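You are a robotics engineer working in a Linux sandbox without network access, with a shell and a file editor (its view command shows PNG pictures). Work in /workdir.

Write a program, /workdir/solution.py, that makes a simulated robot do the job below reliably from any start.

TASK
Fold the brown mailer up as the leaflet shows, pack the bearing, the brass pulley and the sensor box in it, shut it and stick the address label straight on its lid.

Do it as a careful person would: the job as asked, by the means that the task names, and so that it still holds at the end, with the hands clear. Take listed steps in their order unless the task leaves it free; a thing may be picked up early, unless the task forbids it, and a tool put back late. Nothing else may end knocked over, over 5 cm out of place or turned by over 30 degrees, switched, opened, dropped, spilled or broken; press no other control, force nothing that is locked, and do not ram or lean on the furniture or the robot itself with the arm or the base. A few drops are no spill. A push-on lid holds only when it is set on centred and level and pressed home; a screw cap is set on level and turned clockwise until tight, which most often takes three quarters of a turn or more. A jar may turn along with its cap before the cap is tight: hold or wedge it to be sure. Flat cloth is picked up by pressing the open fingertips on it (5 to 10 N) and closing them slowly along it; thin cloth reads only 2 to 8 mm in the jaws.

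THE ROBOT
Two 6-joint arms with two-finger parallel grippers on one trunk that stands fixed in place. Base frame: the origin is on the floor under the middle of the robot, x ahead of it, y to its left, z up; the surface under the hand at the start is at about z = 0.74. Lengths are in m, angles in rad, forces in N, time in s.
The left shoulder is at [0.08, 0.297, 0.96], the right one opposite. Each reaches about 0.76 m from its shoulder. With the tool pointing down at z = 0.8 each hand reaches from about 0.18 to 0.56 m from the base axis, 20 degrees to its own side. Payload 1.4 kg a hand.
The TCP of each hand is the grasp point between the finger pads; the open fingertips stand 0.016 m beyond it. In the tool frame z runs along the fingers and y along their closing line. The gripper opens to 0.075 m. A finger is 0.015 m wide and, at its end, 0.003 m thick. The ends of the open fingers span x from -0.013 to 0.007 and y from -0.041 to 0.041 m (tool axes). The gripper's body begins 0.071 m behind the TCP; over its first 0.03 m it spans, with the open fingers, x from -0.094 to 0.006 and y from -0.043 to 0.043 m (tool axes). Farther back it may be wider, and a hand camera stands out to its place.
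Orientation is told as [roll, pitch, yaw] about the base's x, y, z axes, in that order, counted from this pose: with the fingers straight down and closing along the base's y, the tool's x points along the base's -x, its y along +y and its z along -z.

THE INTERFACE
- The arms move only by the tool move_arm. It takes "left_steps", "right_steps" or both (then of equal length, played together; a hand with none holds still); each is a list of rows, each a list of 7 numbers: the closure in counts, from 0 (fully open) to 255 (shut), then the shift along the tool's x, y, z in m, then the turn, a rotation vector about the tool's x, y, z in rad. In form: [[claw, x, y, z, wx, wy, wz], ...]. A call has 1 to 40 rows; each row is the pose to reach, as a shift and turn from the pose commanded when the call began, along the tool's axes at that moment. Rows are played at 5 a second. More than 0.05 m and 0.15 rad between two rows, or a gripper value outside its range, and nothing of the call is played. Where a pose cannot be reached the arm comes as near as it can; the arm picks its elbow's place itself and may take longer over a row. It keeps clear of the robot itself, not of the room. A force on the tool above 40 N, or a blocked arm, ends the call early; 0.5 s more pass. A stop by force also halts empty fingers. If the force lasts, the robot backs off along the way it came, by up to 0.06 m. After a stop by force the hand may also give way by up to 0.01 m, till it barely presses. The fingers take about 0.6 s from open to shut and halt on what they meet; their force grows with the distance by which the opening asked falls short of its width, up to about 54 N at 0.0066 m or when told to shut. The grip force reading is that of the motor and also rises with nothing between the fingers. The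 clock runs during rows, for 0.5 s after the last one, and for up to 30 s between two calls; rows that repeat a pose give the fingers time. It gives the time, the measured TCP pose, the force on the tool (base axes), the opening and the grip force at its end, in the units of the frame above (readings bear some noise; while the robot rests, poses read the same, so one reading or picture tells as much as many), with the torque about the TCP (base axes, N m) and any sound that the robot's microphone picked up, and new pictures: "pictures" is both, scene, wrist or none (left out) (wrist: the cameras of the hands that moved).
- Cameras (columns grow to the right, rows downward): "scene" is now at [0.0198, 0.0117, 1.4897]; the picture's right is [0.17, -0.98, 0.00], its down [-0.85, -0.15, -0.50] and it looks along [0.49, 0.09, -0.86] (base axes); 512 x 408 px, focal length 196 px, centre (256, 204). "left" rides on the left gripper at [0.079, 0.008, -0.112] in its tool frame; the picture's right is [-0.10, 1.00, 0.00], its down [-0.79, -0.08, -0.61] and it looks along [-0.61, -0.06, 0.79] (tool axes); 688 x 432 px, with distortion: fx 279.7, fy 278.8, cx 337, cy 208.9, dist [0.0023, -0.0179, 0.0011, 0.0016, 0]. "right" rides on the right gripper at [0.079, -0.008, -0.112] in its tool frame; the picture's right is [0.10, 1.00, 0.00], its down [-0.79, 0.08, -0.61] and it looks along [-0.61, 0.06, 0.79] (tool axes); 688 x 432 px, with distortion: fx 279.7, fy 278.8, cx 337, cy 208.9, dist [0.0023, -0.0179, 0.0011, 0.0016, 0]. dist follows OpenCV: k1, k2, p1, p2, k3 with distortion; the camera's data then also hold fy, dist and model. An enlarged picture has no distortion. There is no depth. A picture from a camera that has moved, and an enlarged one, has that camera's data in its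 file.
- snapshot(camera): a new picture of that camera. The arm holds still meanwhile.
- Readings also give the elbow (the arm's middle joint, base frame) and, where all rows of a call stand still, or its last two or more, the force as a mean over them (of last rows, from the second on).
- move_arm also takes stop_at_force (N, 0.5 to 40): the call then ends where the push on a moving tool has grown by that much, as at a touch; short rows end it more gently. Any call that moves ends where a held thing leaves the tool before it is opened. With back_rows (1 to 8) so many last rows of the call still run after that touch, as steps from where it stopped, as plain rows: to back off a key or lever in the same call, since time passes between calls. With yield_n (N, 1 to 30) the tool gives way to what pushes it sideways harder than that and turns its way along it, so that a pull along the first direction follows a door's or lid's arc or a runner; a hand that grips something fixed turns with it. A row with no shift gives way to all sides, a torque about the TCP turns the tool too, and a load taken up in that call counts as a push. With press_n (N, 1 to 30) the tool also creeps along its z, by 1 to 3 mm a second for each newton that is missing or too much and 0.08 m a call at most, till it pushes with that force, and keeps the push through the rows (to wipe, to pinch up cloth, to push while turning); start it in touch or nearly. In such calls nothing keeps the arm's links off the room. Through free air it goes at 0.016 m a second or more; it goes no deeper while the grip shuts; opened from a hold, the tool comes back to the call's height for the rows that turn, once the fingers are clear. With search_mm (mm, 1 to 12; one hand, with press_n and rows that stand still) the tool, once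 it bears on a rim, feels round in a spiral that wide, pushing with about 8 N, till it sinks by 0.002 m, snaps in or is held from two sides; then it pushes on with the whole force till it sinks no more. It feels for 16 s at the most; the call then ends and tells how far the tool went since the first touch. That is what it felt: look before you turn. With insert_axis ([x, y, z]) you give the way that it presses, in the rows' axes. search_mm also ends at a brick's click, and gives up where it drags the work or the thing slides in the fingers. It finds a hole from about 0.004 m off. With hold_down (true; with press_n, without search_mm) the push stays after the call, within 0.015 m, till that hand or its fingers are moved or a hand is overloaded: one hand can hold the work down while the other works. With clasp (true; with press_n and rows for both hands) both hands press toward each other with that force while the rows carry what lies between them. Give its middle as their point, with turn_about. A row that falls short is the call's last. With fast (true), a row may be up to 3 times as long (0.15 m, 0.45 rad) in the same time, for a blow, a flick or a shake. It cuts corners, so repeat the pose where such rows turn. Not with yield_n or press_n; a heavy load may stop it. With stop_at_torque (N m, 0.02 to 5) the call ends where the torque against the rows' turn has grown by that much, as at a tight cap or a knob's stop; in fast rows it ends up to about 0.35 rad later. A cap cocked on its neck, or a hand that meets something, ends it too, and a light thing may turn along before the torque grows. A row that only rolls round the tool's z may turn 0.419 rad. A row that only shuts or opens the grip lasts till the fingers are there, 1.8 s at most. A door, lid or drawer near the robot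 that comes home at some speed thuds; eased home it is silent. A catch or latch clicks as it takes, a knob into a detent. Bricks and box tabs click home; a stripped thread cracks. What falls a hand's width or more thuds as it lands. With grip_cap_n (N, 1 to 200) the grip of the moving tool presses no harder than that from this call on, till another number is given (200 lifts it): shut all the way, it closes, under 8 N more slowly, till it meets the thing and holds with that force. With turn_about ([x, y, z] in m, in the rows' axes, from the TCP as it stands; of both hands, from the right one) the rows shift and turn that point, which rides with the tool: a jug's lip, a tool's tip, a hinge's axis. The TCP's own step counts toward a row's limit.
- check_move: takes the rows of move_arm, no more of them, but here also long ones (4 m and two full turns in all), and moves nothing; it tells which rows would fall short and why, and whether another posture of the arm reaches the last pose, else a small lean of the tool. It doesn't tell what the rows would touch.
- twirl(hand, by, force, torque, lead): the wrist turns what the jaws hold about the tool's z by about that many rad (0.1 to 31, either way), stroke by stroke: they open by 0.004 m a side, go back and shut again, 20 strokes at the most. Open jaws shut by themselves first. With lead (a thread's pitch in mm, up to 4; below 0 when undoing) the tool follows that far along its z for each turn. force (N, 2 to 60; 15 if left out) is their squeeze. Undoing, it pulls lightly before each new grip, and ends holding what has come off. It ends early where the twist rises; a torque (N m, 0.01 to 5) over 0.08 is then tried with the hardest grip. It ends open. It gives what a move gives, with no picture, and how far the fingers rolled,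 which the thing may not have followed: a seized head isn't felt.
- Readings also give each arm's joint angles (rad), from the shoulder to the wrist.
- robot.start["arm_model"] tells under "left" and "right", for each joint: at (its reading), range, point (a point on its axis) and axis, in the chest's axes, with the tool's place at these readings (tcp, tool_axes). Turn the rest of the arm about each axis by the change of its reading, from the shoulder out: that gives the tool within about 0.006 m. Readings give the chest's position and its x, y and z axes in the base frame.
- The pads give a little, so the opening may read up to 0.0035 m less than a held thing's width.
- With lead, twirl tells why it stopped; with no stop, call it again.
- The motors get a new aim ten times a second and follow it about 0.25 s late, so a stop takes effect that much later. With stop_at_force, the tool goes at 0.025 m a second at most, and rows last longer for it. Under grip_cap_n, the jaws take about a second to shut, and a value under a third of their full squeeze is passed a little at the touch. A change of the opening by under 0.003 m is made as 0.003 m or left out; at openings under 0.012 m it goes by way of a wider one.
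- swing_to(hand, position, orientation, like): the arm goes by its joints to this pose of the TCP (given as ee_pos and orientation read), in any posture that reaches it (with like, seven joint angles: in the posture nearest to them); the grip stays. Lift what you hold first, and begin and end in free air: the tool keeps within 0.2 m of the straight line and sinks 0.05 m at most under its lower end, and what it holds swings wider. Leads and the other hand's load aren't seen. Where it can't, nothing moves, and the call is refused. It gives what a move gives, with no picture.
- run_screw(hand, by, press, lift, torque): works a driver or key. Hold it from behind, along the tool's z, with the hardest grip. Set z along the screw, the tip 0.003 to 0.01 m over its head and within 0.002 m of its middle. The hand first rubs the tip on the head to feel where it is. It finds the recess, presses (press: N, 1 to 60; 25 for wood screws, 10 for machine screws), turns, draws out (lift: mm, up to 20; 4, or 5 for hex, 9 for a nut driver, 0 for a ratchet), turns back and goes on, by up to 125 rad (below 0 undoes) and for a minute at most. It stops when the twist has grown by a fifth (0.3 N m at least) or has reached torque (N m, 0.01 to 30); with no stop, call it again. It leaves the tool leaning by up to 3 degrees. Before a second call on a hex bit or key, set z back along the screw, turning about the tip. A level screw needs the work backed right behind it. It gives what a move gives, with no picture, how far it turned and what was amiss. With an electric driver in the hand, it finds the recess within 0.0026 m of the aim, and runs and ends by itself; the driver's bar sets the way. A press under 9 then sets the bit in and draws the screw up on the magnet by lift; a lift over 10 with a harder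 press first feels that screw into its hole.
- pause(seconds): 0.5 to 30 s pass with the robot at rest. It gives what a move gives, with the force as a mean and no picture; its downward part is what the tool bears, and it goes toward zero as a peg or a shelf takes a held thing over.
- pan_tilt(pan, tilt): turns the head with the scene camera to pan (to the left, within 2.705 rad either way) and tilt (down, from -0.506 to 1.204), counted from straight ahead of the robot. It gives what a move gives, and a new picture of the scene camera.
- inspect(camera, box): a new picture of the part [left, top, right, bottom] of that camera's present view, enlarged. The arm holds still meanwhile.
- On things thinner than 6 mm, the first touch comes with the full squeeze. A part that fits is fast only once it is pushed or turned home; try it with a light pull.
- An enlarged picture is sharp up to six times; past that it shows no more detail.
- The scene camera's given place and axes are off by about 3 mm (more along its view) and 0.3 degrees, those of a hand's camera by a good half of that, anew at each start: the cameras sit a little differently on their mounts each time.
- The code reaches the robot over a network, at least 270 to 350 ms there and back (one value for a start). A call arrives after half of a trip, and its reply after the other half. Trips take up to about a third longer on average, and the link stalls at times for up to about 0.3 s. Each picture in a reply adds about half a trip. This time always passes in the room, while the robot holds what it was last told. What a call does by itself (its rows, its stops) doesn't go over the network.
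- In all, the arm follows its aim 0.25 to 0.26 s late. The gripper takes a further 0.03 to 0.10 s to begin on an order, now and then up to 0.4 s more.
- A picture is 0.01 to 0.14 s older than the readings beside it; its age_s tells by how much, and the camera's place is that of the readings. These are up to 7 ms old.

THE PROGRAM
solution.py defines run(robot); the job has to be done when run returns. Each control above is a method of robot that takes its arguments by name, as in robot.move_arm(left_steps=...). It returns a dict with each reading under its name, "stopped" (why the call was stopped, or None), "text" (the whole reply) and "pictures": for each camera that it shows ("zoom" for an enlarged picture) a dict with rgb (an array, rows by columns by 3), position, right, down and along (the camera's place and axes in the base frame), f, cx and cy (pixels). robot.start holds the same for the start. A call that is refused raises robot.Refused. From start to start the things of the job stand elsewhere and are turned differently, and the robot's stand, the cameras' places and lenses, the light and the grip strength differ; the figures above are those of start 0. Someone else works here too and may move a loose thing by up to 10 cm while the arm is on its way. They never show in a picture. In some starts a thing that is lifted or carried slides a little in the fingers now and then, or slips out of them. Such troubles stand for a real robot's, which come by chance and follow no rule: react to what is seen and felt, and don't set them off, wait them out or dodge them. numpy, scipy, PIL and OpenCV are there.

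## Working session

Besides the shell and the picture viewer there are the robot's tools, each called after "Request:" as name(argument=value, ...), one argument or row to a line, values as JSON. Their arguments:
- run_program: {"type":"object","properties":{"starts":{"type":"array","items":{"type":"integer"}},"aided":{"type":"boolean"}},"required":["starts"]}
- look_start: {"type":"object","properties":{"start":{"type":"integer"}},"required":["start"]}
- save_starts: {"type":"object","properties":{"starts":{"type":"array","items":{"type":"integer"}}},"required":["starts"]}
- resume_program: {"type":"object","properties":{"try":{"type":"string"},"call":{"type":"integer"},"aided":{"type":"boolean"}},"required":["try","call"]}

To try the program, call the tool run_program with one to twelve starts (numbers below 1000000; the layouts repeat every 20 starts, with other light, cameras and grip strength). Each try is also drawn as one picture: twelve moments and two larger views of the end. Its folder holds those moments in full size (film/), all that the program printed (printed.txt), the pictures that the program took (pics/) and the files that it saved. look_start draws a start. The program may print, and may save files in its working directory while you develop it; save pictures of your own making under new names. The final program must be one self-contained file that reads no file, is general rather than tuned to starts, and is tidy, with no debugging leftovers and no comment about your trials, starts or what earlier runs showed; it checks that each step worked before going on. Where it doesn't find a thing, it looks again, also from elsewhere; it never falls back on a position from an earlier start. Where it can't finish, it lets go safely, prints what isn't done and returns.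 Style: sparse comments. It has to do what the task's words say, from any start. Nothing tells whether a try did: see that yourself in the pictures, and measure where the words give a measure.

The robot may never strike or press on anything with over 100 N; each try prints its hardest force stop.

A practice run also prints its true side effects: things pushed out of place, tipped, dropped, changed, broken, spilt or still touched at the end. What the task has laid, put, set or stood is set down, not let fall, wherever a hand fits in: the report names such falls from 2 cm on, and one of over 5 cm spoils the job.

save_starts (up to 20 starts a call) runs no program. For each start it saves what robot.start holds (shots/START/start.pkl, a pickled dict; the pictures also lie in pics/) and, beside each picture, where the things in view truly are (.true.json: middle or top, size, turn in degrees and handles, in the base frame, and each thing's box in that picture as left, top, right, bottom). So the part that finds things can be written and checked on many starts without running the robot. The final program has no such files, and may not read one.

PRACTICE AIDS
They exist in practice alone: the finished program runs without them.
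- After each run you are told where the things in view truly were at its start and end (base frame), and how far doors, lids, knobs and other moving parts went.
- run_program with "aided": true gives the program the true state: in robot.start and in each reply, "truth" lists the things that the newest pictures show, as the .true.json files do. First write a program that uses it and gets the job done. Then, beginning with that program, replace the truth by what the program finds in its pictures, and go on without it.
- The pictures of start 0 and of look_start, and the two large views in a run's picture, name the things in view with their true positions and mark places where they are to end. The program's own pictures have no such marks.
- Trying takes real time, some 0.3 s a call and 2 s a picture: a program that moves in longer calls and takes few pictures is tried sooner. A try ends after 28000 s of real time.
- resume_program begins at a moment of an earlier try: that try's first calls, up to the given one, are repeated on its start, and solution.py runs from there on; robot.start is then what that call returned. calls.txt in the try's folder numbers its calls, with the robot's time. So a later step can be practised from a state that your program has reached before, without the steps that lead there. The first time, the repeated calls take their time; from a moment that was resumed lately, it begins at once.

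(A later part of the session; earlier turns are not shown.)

```bash
cd /workdir && ls && wc -l src/*.py dev/*.py && cat src/a_core.py
```

```text
__pycache__
dev
lg
mk
pics
runs
shots
solution.py
src
start0
wz
  233 src/a_core.py
  166 src/b_see.py
  203 src/c_fold.py
   96 src/e1.py
   86 src/e2.py
  102 src/e3.py
   88 src/e4.py
   51 src/e5.py
   26 src/e6.py
   27 src/e7.py
  142 src/x_dbg.py
   20 dev/an1.py
   32 dev/an2.py
   36 dev/base.py
    9 dev/chk.py
   10 dev/chk1.py
   20 dev/chk2.py
   33 dev/fake.py
   26 dev/lay.py
   96 dev/model.py
   14 dev/mont.py
   71 dev/mot.py
   39 dev/opt.py
   21 dev/opt2.py
   25 dev/tools.py
   58 dev/vis0.py
 1730 total
import cv2
import numpy as np
from scipy.optimize import least_squares
from scipy.spatial.transform import Rotation

X, Y, Z = np.eye(3)
MM = 0.001
DEG = np.pi / 180
TABLE = 0.74
HANDS = ('left', 'right')
SIDE = {'left': 1, 'right': -1}
OTHER = {'left': 'right', 'right': 'left'}


class Failed(Exception):
    pass


# ---------------------------------------------------------------- geometry

DOWN = np.diag([-1.0, 1.0, -1.0])


def rot(v):
    return Rotation.from_rotvec(v).as_matrix()


def rotvec(R):
    return Rotation.from_matrix(R).as_rotvec()


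def unit(v):
    return np.asarray(v, float) / np.linalg.norm(v)


def wrap(a, period=2 * np.pi):
    return (a + period / 2) % period - period / 2


def heading(a):
    return np.array([np.cos(a), np.sin(a), 0.0])


def tool(yaw=0.0, lean=None, by=0.0):
    """Fingers down and turned by yaw, then the hand's body leant toward `lean`."""
    R = rot(Z * yaw) @ DOWN
    return R if lean is None else rot(np.cross(Z, unit(lean)) * by) @ R


# ---------------------------------------------------------------- arm model

TIP = 0.016
OPEN = 0.075
WRIST = np.array([-0.044, 0.0, -0.1663 - TIP])
UPPER, FORE, CRANK, HAND = 0.264, 0.2522, 0.2402, 0.074
LIMITS = np.array([[-2.58, 3.02], [-1.536, 2.059], [0.035, 3.054],
                   [-1.536, 1.536], [-1.536, 1.536], [-2.059, 2.059]])
STIFFNESS = np.array([70.0, 75.0, 65.0, 10.0, 10.0, 10.0])


def shoulder(h):
    return np.array([0.06, 0.3 * SIDE[h], 0.96])


def forward(h, q):
    """Fingertip place, tool axes, and each joint's point and axis."""
    f = heading(-SIDE[h] * q[0])
    n = np.array([-f[1], f[0], 0.0])

    def link(a):
        return np.sin(a) * f + np.cos(a) * Z

    pitch = q[1] + q[2] + q[3]
    s = shoulder(h) + 0.02 * f
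    e = s + UPPER * link(q[1])
    w = e + FORE * link(q[1] + q[2] - CRANK)
    p = w + HAND * link(pitch)
    z = np.cos(q[4]) * link(pitch) + np.sin(q[4]) * n
    a = link(pitch - np.pi / 2)
    x = -np.cos(q[5]) * a - np.sin(q[5]) * np.cross(z, a)
    R = np.column_stack([x, np.cross(z, x), z])
    return p - R @ WRIST, R, np.array([shoulder(h), s, e, w, p, p]), np.array([-SIDE[h] * Z, n, n, n, a, z])


def inverse(h, p, R):
    """Joint angles and their least margin to a limit (negative: out of reach)."""
    w = p + R @ WRIST - shoulder(h)
    az = np.arctan2(w[1], w[0])
    f = heading(az)
    z = R[:, 2]
    pitch = np.arctan2(z @ f, z[2]) % (2 * np.pi)
    e = np.sin(pitch) * Z - np.cos(pitch) * f
    a = w @ f - 0.02 - HAND * np.sin(pitch), w[2] - HAND * np.cos(pitch)
    d = np.hypot(*a)
    bend = np.arccos(np.clip((d * d - UPPER ** 2 - FORE ** 2) / (2 * UPPER * FORE), -1, 1))
    lift = np.arctan2(*a) - np.arctan2(FORE * np.sin(bend), UPPER + FORE * np.cos(bend))
    q = np.array([-SIDE[h] * az, lift, bend + CRANK, pitch - lift - bend - CRANK,
                  np.arcsin(np.clip(z[1] * f[0] - z[0] * f[1], -1, 1)),
                  np.arctan2(R[:, 1] @ e, -R[:, 0] @ e)])
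    return q, min((q - LIMITS[:, 0]).min(), (LIMITS[:, 1] - q).min(), 8 * (UPPER + FORE - d))


class Aim:
    """Where the point between the fingertips is to be, with the opening and the push to exert."""

    def __init__(self, p, R, gap, push=(0, 0, 0), twist=(0, 0, 0)):
        self.p, self.R, self.gap = np.array(p, float), R, gap
        self.push, self.twist = np.array(push, float), np.array(twist, float)

    def but(self, shift=0.0, **new):
        a = Aim(**{**vars(self), **new})
        a.p = a.p + shift
        return a

    def toward(self, b, t):
        def mix(u, v):
            return u + (v - u) * t
        return Aim(mix(self.p, b.p), self.R @ rot(rotvec(self.R.T @ b.R) * t), mix(self.gap, b.gap),
                   mix(self.push, b.push), mix(self.twist, b.twist))


class Arms:
    """Moves the soft arms in true coordinates, allowing for joint errors and joint springs."""

    def __init__(self, robot):
        self.robot = robot
        self.reply = robot.start
        self.offset = {h: np.zeros(6) for h in HANDS}
        self.trim = {h: np.zeros(6) for h in HANDS}
        self.sent, self.aim = {}, {}
        for h in HANDS:
            self.resync(h, self.gap(h))

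    def read(self, h):
        R = Rotation.from_euler('xyz', self.reply[h + '_orientation']).as_matrix() @ DOWN
        return np.array(self.reply[h + '_ee_pos']) + TIP * R[:, 2], R

    def joints(self, h):
        return inverse(h, *self.read(h))[0]

    def pose(self, h):
        return forward(h, self.joints(h) + self.offset[h])[:2]

    def gap(self, h):
        return self.reply[h + '_finger_gap']

    def force(self, h):
        return np.array(self.reply[h + '_ft_force'])

    def resync(self, h, gap):
        self.sent[h] = self.read(h)
        self.aim[h] = Aim(*self.pose(h), gap)
        self.trim[h] = np.zeros(6)

    def command(self, h, a):
        q = inverse(h, a.p, a.R)[0]
        _, _, points, axes = forward(h, q)
        load = np.cross(axes, a.p - points) @ a.push + axes @ a.twist
        q = q - self.offset[h] + self.trim[h] + load / STIFFNESS
        p, R = forward(h, np.clip(q, LIMITS[:, 0] + 0.01, LIMITS[:, 1] - 0.01))[:2]
        return p, R

    def swing(self, h, a):
        self.trim[h] = np.zeros(6)
        p, R = self.command(h, a)
        self.reply = self.robot.swing_to(hand=h, position=(p - TIP * R[:, 2]).tolist(),
                                         orientation=Rotation.from_matrix(R @ DOWN).as_euler('xyz').tolist())
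        self.sent[h], self.aim[h] = (p, R), a.but(gap=self.aim[h].gap)

    def count(self, h, a, b, step, turn):
        was, now = self.command(h, a), self.command(h, b)
        n = max(np.linalg.norm(b.p - a.p) / step, np.linalg.norm(now[0] - was[0]) / 0.04,
                np.linalg.norm(rotvec(was[1].T @ now[1])) / turn, np.linalg.norm(b.push - a.push) / 5)
        return max(1, int(np.ceil(n - 1e-6)))

    def plan(self, ways, step, turn):
        """Rows for each hand; ways with equally many aims keep in step."""
        legs = {h: list(zip([self.aim[h]] + way[:-1], way)) for h, way in ways.items()}
        counts = {h: [self.count(h, a, b, step, turn) for a, b in legs[h]] for h in ways}
        if len(set(map(len, ways.values()))) == 1:
            counts = dict.fromkeys(ways, np.max(list(counts.values()), 0))
        rows = {h: [] for h in ways}
        for h in ways:
            p, R = self.sent[h]
            for (a, b), n in zip(legs[h], counts[h]):
                for k in range(1, n + 1):
                    c = a.toward(b, k / n)
                    q, Q = self.command(h, c)
                    spin = rotvec(R.T @ Q)
                    far = np.linalg.norm(q - p) + TIP * np.linalg.norm(spin)
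                    m = int(max(far / 0.048, np.linalg.norm(spin) / 0.145)) + 1
                    rows[h] += [(c, p + (q - p) * j / m, R @ rot(spin * j / m)) for j in range(1, m + 1)]
                    p, R = q, Q
        return rows

    def go(self, ways, step=0.035, turn=0.135, pictures='none', **options):
        """Plays a list of aims for each hand given; tells whether all of it was reached."""
        rows = self.plan(ways, step, turn)
        n = max(map(len, rows.values()))
        for r in rows.values():
            r += r[-1:] * (n - len(r))
        for i in range(0, n, 40):
            steps = {}
            for h, r in rows.items():
                p, R = self.sent[h]
                steps[h + '_steps'] = [
                    [int(round(255 * np.clip(1 - a.gap / OPEN, 0, 1)))]
                    + (R.T @ (q - TIP * Q[:, 2] - p) + TIP * Z).tolist() + rotvec(R.T @ Q).tolist()
                    for a, q, Q in r[i:i + 40]]
            self.reply = self.robot.move_arm(pictures=pictures if i + 40 >= n else 'none', **steps, **options)
            short = [line for line in self.reply['text'].split('\n') if 'short by' in line]
            for h, r in rows.items():
                a, q, Q = r[i:i + 40][-1]
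                self.aim[h], self.sent[h] = a, (q, Q)
            for h in HANDS:
                if self.reply['stopped'] or any(line.startswith(h) for line in short):
                    self.resync(h, self.aim[h].gap)
            if short or self.reply['stopped']:
                print('!!', self.reply['stopped'], [l[:5] + l[56:220] for l in short])  #DBG
                return False
        return True

    def settle(self, *hands, within=1.2 * MM, tries=2, **options):
        """Trims away the lag that friction leaves in free air."""
        for _ in range(tries):
            off = [h for h in hands if np.linalg.norm(self.pose(h)[0] - self.aim[h].p) > within]
            if not off:
                return
            for h in off:
                a = self.aim[h]
                lag = inverse(h, a.p, a.R)[0] - self.offset[h] - self.joints(h)
                self.trim[h] = np.clip(self.trim[h] + lag, -0.025, 0.025)
            self.go({h: [self.aim[h]] for h in off}, **options)
```

```bash
cd /workdir && cat src/c_fold.py && cat src/x_dbg.py && cat src/e5.py
```

```text
# ---------------------------------------------------------------- folding

def polar(angle):
    return np.array([np.cos(angle * DEG), np.sin(angle * DEG)])


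def span(a, b, step):
    return np.linspace(a, b, int(np.ceil(abs(b - a) / step)) + 1)


class Folder:
    """Folds the mailer. Places are in mm: toward the hand's own side, toward the lid, and up."""

    def __init__(self, arms, box):
        self.arms, self.box = arms, box
        self.rise = {h: 0.0 for h in HANDS}

    def axes(self, h):
        return self.box.R * [-SIDE[h], 1, 1]

    def aim(self, h, at, pose, gap=0, push=(0, 0, 0), finger=None):
        """pose: the camera's turn from the front to the hand's own side, then the leans to that side and the front."""
        M = self.axes(h)
        yaw, out, front = np.array(pose) * DEG
        up = unit(M @ [np.tan(out), -np.tan(front), 1])
        R = tool(self.box.yaw + np.pi / 2 - SIDE[h] * yaw, up + 1e-9 * X, np.arccos(up[2]))
        lever = np.zeros(3) if finger is None else R[:, 1] * np.sign(R[:, 1] @ M @ finger) * gap * MM / 2
        corner = max(4 * R[2, 0], -6 * R[2, 0]) + 2.5 * abs(R[2, 1])
        p = self.box.centre + M @ at * MM + Z * (self.rise[h] + corner * MM)
        return Aim(p - lever, R, gap * MM, M @ push, np.cross(lever, M @ push))

    def touched(self, h, sunk=3):
        """Takes the height at which the fingertip bears as the true one."""
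        a = self.arms.aim[h]
        self.rise[h] += np.clip(self.arms.pose(h)[0][2] - a.p[2] - sunk * MM - 0.1 * MM * a.push[2], -8 * MM, 8 * MM)

    def hold(self, h, u, v, pose, force=18):
        a = self.aim(h, (u, v, 2.6), pose)
        return [a.but(Z * z * MM) for z in (70, 22, 11, 7, 3.5, 0)] + [a.but(push=-Z * f) for f in (1, 2, 4, force)]

    def land(self, h, at, pose, gap=0, finger=None):
        a = self.aim(h, (*at, 0), pose, gap, finger=finger)
        return ([a.but(Z * z * MM) for z in (70, 22, 11, 7, 3.5, 0, -3)]
                + [self.aim(h, (*at, -3), pose, gap, (0, 0, -f), finger) for f in (1, 2, 4)])

    def clear(self, h, by=0.07):
        a = self.arms.aim[h].but(push=0 * Z, twist=0 * Z)
        return [a, a.but(Z * by)]

    def pry(self, h, hinge, inward, length, pose, thrust, lift, angle):
        """Presses a pad on the edge of a flat panel and turns the panel up by friction."""
        A, o, d = self.arms, OTHER[h], np.array([*inward, 0.0])
        hinge = np.array([*hinge, 0.0])

        def at(t, out=0.0, push=(0, 0), spin=(0, 0)):
            c, s = polar(t)
            radial, across = s * Z - c * d, c * Z + s * d
            f = push[0] * d - push[1] * Z - spin[0] * radial + spin[1] * across
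            return self.aim(h, hinge + (length + out) * radial, pose, 70, f, -d)

        way = [at(0, s, (f, 5)) for s, f in ((10, 1), (10, 2), (8, 3), (4, 3.5), (0, 3.5), (0, 4.5))]
        way += [at(0, 0, (f, 5)) for f in span(5.5, max(5.5, thrust), 2)]
        way += [at(0, 0, (thrust, down)) for down in (3, 1, 0)]
        way += [at(t, spin=(thrust * (1 - t / 300), lift * min(1, 0.15 + t / 12))) for t in (1, 3, 6, *span(10, angle, 7))]
        way += [at(angle - 8, spin=(thrust / 3, lift / 3)), at(angle - 15, 2), at(angle - 15, 14)]
        still = A.aim[o]
        A.go({h: way[:-3], o: [still.but(push=still.push - 0.4 * a.push * [1, 1, 0]) for a in way[:-3]]})
        self.note('pried', h, o, look=hinge[:2])
        A.go({h: way[-3:], o: [still] * 3})
        self.note('let go', h, o, look=hinge[:2])

    def behind(self, h, hinge, inward, length, pose, lean, t, lap=15, push=0.0, gap=0):
        """The aim for a finger that bears on a panel's outer face, lapping its edge."""
        d = np.array([*inward, 0.0])
        c, s = polar(t)
        radial, across = s * Z - c * d, c * Z + s * d
        axis = radial if t > 90 - lean else np.cos(lean * DEG) * Z - np.sin(lean * DEG) * d
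        p = [*hinge, 1.3] + length * radial - lap * axis - (1.3 if gap else 4) * (across if t > 90 - lean else d)
        return self.aim(h, np.r_[p[:2], max(p[2], 4)], pose, gap, push * across, -d if gap else None)

    def front_wall(self, h):
        A, o = self.arms, OTHER[h]
        pose = (102, 42, 13)
        A.go({h: [self.aside(h)] + self.land(h, (28, -117), pose, 70, -Y), o: self.hold(o, 20, 20, (50, 42, -15), 24)})
        self.touched(h)
        self.note('landed', h, o)
        self.pry(h, (28, -51.5), (0, 1), 54.2, pose, 8.5, 4.5, 52)

        def wall(t, push=0.0):
            k = np.clip((t - 30) / 60, 0, 1)
            return self.behind(h, (62, -51.5), (0, 1), 54, (92, 40, 13), 10, t, 14, push, 70 - 40 * k)

        start = self.aim(h, (60, -116, 5), (92, 40, 13), 70, finger=-Y)
        way = [start.but(Z * 0.028), start] + [wall(t, 2 + t / 48) for t in span(25, 143, 11)]
        A.go({h: way + way[-1:]})
        self.note('front 143', h, o, look=(0, -51))
        way = [wall(t) for t in span(128, 78, 20)]
        A.go({h: way + [way[-1].but(Z * 0.05)]})
        self.note('released', h, o, look=(0, -51))

    def on_wing(self, h, wall, push=0.0, gap=0, back=0.0):
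        """The aim for jaws that hold a wing, with the back wall and the lid at this angle."""
        M = self.axes(h)
        t = np.array([0, *polar(wall * 1.04)])
        up = unit([0.66, -0.28, 0.7])
        w, x = unit(up - (up @ t) * t), M @ unit((up @ t) * up - t)
        p = np.array([77, *((51.5, 1.3) + 53 * polar(wall))]) + 58 * t + 30 * w + (back - 8) * up
        R = np.column_stack([x, np.cross(x, M @ up), -M @ up])
        f = push * np.array([0, *polar(90 + wall)])
        return Aim(self.box.centre + M @ p * MM + Z * self.rise[h], R, gap * MM, M @ f)

    def back_wall(self, h):
        """Turns up a wing of the lid, and by it bends the back wall over."""
        A, o = self.arms, OTHER[h]
        pose = (-10, 12, 32)
        A.go({h: self.land(h, (133, 166), pose, 70, X), o: self.clear(o, 0.04) + self.hold(o, 55, 155, (30, 35, 30))})
        self.touched(h)
        self.note('landed', h, o)
        self.pry(h, (77, 166), (-1, 0), 45, pose, 6.5, 3.5, 55)
        grip = self.on_wing(h, 0)
        side = self.axes(h) @ X
        wide = self.on_wing(h, 0, gap=32)
        A.go({h: [wide.but(side * 0.036 + Z * 0.03), wide.but(side * 0.032), wide.but(side * 0.012), wide.but(gap=0.024)] + [grip] * 4},
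             grip_cap_n=self.pinch)
        self.note('wing pinched', h, o, look=(77, 160))
        A.go({o: self.clear(o, 0.05) + self.hold(o, 40, 0, (75, 35, 12), 24)})
        way = [self.on_wing(h, t, min(3.5, t / 6)) for t in span(6, 80, 10)]
        A.go({h: way})
        self.note('wall 80', h, o, look=(0, 51))
        A.go({h: [self.on_wing(h, t) for t in (68, 54, 40)]})
        A.go({o: self.clear(o, 0.06) + self.hold(o, 120, 0, (20, 42, 10), 26)})
        self.note('moved', h, o, look=(0, 51))
        way = [self.on_wing(h, t, t / 30).but(-Z * 0.004 * (t < 110)) for t in span(50, 138, 10)]
        A.go({h: way + way[-1:]})
        self.note('wall 138', h, o, look=(0, 51))
        way = [self.on_wing(h, t) for t in span(126, 82, 12)]
        A.go({h: way + [self.on_wing(h, 82, gap=30)] * 2 + [self.on_wing(h, 82, gap=30, back=50)]})
        self.note('released', h, o, look=(0, 51))

    def steady(self, h):
        """The way to press the base down from the hand's own side."""
        return self.hold(h, 35, -8, (5, 28, 28))

    def aside(self, h):
        return self.aim(h, (150, -10, 125), (30, 20, 15))

    def ear(self, h, end):
        """Sweeps an ear of the back (end 1) or front (end -1) wall round till it nearly meets its wall."""
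        A = self.arms

        def at(t, r=35, push=0.0, z=12):
            u, v = (85, 54) + r * polar(-t) + 5 * polar(90 - t)
            f = push * polar(-90 - t)
            k = np.clip((t - 20) / 100, 0, 1)
            pose = (90 * k, 44 - 6 * k, 15) if end > 0 else (90, 30 + 8 * k, 0)
            return self.aim(h, (u, v * end, z), pose, 0, (f[0], f[1] * end, 0))

        start = at(-35, 40)
        side = self.axes(h) @ X
        A.go({h: [start.but(side * 0.045 + Z * 0.07), start.but(side * 0.04), start]})
        self.note('ear start', h)
        way = [at(t, 35, max(0, t) / 60) for t in span(-10, 155, 15)]
        A.go({h: way + way[-1:]})
        self.note('ear over', h, look=(85, 0))
        way = [at(t) for t in span(135, 65, 24)]
        A.go({h: way + [way[-1].but(side * 0.03 + Z * 0.06)]})
        self.note('ear free', h, look=(85, 0))

    def side_wall(self, h):
        """Curls a side up and over the ears, then squeezes it till its tab is in the slot."""
        A, v = self.arms, -22
        A.go({h: self.land(h, (214, v), (0, 4, 18))})
        self.touched(h)
        self.note('landed', h)

        def point(outer, top, r):
            inner = outer + 2 * top
            return (88.3, 1.3) + 53.2 * polar(outer) + 6.5 * polar(outer + top) + r * polar(inner) + 1.3 * polar(inner - 90)

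        def curl(outer, top, r, push, gap=0, out=4):
            u, z = point(outer, top, r)
            return self.aim(h, (u + 2.5 * (top < 44), v, z - (outer > 0)), (0, out, 18), gap, (push[0], 0, push[1]), -X)

        way = self.pry(h, (203, v), (-1, 0), (0, 4, 18), force=3)
        way += [curl(t, t * 0.64, 52.5, (-3, 0)) for t in (0, 1, 2, 5, 9, 14, 20, 26)]
        A.go({h: way})
        self.note('side lifted', h, look=(120, 0))
        way = [curl(*k, (-2, 0), g, 8) for *k, g in ((35, 21, 47, 15), (47, 23, 42, 30), (60, 26, 39, 45), (75, 30, 37, 60),
                                                     (86, 34, 36, 70), (93, 38, 36, 70))]
        way += [curl(93, 43, 36, (-1.5, -1.5), 70, 8)]
        A.go({h: way})
        self.note('side over', h, look=(120, 0))
        way = [curl(91, top, 38, (0, -1.5), g, out) for top, g, out in
               ((50, 66, 7), (56, 56, 6), (62, 44, 5), (68, 36, 4), (74, 29, 2), (80, 22, 0))]
        A.go({h: way})
        self.note('side down', h, look=(85, 0))
        last = self.aim(h, (85, v, 12), (0, 0, 18))
        A.go({h: [last.but(gap=0.014)] + [last] * 6}, grip_cap_n=30)
        self.note('squeezed', h, look=(85, 0))
        A.go({h: [last.but(gap=0.03)] * 3 + [last.but(Z * 0.08, gap=0.03)]})
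        self.note('side free', h, look=(85, 0))


import sys, time, pickle
sys.stdout = open('log.txt', 'w', buffering=1)
np.set_printoptions(linewidth=200, suppress=True)
T0 = time.time()
TRUTH = {}


def show(A, h, tag=''):
    p, R = A.pose(h); a = A.aim[h]
    print('[%.0f/%.0f]' % (A.reply['time_s'], time.time() - T0), tag, h[0], np.round(p * 1000), 'err', np.round((p - a.p) * 1000, 1),
          'rot', np.round(rotvec(R @ a.R.T) / DEG, 1), 'F', np.round(A.force(h)), 'gap %.1f' % (A.gap(h) * 1000))


def angles(r):
    ab = lambda n: ''.join(w[0] for w in n.replace('brown mailer ', '').split()) if n != 'brown mailer lid' else 'lid'
    o = ' '.join('%s=%s' % (ab(t['name']), round(t['now'], 1) if 0.25 < abs(t['now']) < 5 else round(t['now'])) for t in r.get('truth', []) if 'now' in t)
    for t in r.get('truth', []):
        if t['name'] == 'brown mailer': o += ' | %s yaw %s tilt %s' % (t['centre'], t['yaw'], t['tilt'])
    if 'click' in r['text']: o += ' CLICK'
    return o


def truepose(r):
    m = [t for t in r['truth'] if t['name'] == 'brown mailer'][0]
    a0 = m['yaw'] * DEG
    d = [wrap(np.arctan2(t['axis'][1], t['axis'][0]) - a0, np.pi / 2) for t in r['truth'] if 'axis' in t and abs(t['axis'][2]) < 0.05]
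    d = [x for x in d if abs(x) < 0.03]
    return np.array(m['centre'][:2] + [0.74]), a0 + (np.mean(d) if d else 0)


def peek(A, P, half=50, tag=''):
    if 'sp' not in TRUTH: TRUTH['sp'] = A.robot.snapshot(camera='scene')['pictures']['scene']
    p = TRUTH['sp']; d = P - np.array(p['position']); z = d @ p['along']
    c = np.array([p['cx'] + p['f'] * (d @ p['right']) / z, p['cy'] + p['f'] * (d @ p['down']) / z])
    b = half * 408 / 512
    r = A.robot.inspect(camera='scene', box=[int(c[0] - half), int(c[1] - b), int(c[0] + half), int(c[1] + b)])
    print('   ', tag, angles(r))
    return r


PARK = {h: Aim([0.25, 0.5 * SIDE[h], 0.99], DOWN, OPEN) for h in HANDS}


def calibrate(A, box):
    cal = {h: Calibration(h) for h in HANDS}
    mid = box.at(0, 50)
    x = np.clip(mid[0], 0.33, 0.40); y = np.clip(mid[1], -0.08, 0.08)
    poses = [((0, .10, .10), -20), ((0, .13, .07), -70), ((-.03, .11, .12), -45)]
    for k, (d, yaw) in enumerate(poses):
        A.go({h: [Aim(np.array([x + d[0], y + d[1] * SIDE[h], TABLE + d[2]]), tool(yaw * DEG * SIDE[h], Y * SIDE[h], 0.15 if k != 1 else 0), OPEN)] for h in HANDS}, step=0.045, pictures='wrist')
        for h in HANDS:
            ok = cal[h].add(A, View(A.reply['pictures'][h]), box)
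    for h in HANDS:
        print(h, len(cal[h].shots), np.round(cal[h].x[:6] / DEG, 2), np.round(cal[h].x[6:9] * 1000, 1))
        A.aim[h] = Aim(*A.pose(h), OPEN)
    return cal


class Counted:
    def __init__(self, robot):
        self.r, self.n, self.last = robot, 0, robot.start
        self.start, self.Refused = robot.start, robot.Refused

    def __getattr__(self, name):
        def call(**k):
            self.n += 1
            self.last = getattr(self.r, name)(**k)
            return self.last
        return call


def note(F, tag, *hands, look=None):
    A = F.arms; o = '%3d [%.0f] %s:' % (A.robot.n, A.reply['time_s'], tag)
    for h in hands:
        p, R = A.pose(h); a = A.aim[h]; M = F.axes(h)
        o += ' %s %s err %s gap %.0f' % (h[0], np.round(M.T @ (p - F.box.centre) * 1000).astype(int), np.round(M.T @ (p - a.p) * 1000).astype(int), A.gap(h) * 1000)
        if tag == 'landed': o += ' rise %.1f' % (F.rise[h] * 1000)
    if 'click' in A.reply['text']: o += ' CLICK'
    print(o)
    if look is not None:
        r = peek(A, F.box.centre + F.axes(hands[0]) @ [look[0] * 0.5, look[1] * 0.5, 30] * MM, 55)


class Pk(pickle.Pickler):
    def persistent_id(self, o):
        return o.__name__ if isinstance(o, type) and o.__module__ == Pk.__module__ else None

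    def reducer_override(self, o):
        if type(o).__module__ == Pk.__module__ and not isinstance(o, type):
            return type(o).__new__, (type(o),), vars(o)
        return NotImplemented


class Upk(pickle.Unpickler):
    def persistent_load(self, name):
        return globals()[name]


def staged(robot, make, stages):
    try:
        staged_(robot, make, stages)
    except Exception:
        import traceback; print(traceback.format_exc()[-900:])
    try:
        A = TRUTH['F'].arms
        if TRUTH.get('park', True):
            A.go({h: [A.aim[h].but(push=0 * Z, twist=0 * Z), A.aim[h].but(Z * 0.08, push=0 * Z, twist=0 * Z), Aim([0.3, 0.56 * SIDE[h], 1.02], tool(0, -X - Y * SIDE[h], 0.9), 0.03)] for h in HANDS}, step=0.048, turn=0.145)
    except Exception as e:
        print(e)
    robot.pan_tilt(pan=2.5, tilt=-0.5)


def staged_(robot, make, stages):
    import glob, os
    robot = Counted(robot); key = lambda r: (r['time_s'], tuple(r['left_ee_pos']), tuple(r['right_ee_pos']))
    k0 = 0
    if robot.start['time_s'] > 0:
        flat = lambda k: np.r_[k[0] / 200, k[1], k[2]]
        files = [f for f in sorted(glob.glob('/workdir/runs/*_%s/state_*.pkl' % os.getcwd().split('_')[-1]), reverse=True)
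                 if abs(float(f[:-4].split('_')[-1]) - robot.start['time_s']) < 3] or sorted(glob.glob('/workdir/runs/*/state_*.pkl'), reverse=True)[:40]
        d, st = min(((np.linalg.norm(flat(s[0]) - flat(key(robot.start))), s) for s in (Upk(open(f, 'rb')).load() for f in files)), key=lambda x: x[0])
        print('resumed', st[1], 'mismatch %.4f' % d, robot.start['time_s'], st[0][0])
        _, done, robot.n, sa, sf = st
        F = make(robot, False); F.arms.__dict__.update(sa); F.__dict__.update(sf)
        k0 = [n for n, _ in stages].index(done) + 1
    else:
        F = make(robot, True)
    TRUTH['F'] = F
    for name, fn in stages[k0:]:
        fn(F)
        if robot.last is not F.arms.reply: F.arms.reply = robot.pause(seconds=0.5)
        print('== after', name, 'call', robot.n, 'real %d' % (time.time() - T0))
        plain = lambda o, skip: {k: v for k, v in vars(o).items() if k not in skip}
        save = (key(F.arms.reply), name, robot.n, plain(F.arms, ('robot', 'reply')), plain(F, ('arms', 'robot')))
        with open('state_%s_%.1f.pkl' % (name, F.arms.reply["time_s"]), 'wb') as f: Pk(f).dump(save)


def tipzoom(A, h):
    c = (340, 175)
    A.robot.inspect(camera=h, box=[c[0] - 110, c[1] - 70, c[0] + 110, c[1] + 68])


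Folder.note = note
Folder.pinch = 14


def make(robot, fresh):
    A = Arms(robot)
    return Folder(A, Box(*truepose(robot.start)) if fresh else None)


def cal(F):
    F.arms.robot.pan_tilt(pan=0, tilt=1.1)
    F.cal = calibrate(F.arms, F.box)
    F.w = 'left' if F.box.at(0, 150)[1] > 0 else 'right'
    F.o = OTHER[F.w]


def relook(F):
    r = peek(F.arms, F.box.at(0, 30), 70, 'relook')
    if any(t['name'] == 'brown mailer' for t in r['truth']): F.box = Box(*truepose(r))


def back(F):
    F.arms.go({F.w: [F.aside(F.w)]}); relook(F); F.back_wall(F.w)


def ears1(F):
    F.arms.go({F.w: [F.aside(F.w)], F.o: F.clear(F.o, 0.01) + F.steady(F.o)[1:]})
    F.ear(F.w, 1); F.ear(F.w, -1)


def swap(F, h):
    A, o = F.arms, OTHER[h]
    A.go({h: F.clear(h) + [F.aside(h)], o: [F.aside(o)]}); relook(F); A.go({o: F.steady(o)})


def ears2(F):
    swap(F, F.o); F.ear(F.o, 1); F.ear(F.o, -1)


def side2(F):
    swap(F, F.w); F.side_wall(F.w)


def end(F):
    F.arms.go({h: F.clear(h) + [F.aside(h), PARK[h]] for h in HANDS}); relook(F)


def run(robot):
    staged(robot, make, [('cal', cal), ('front', lambda F: F.front_wall(F.w)), ('back', back), ('end', end)])
```

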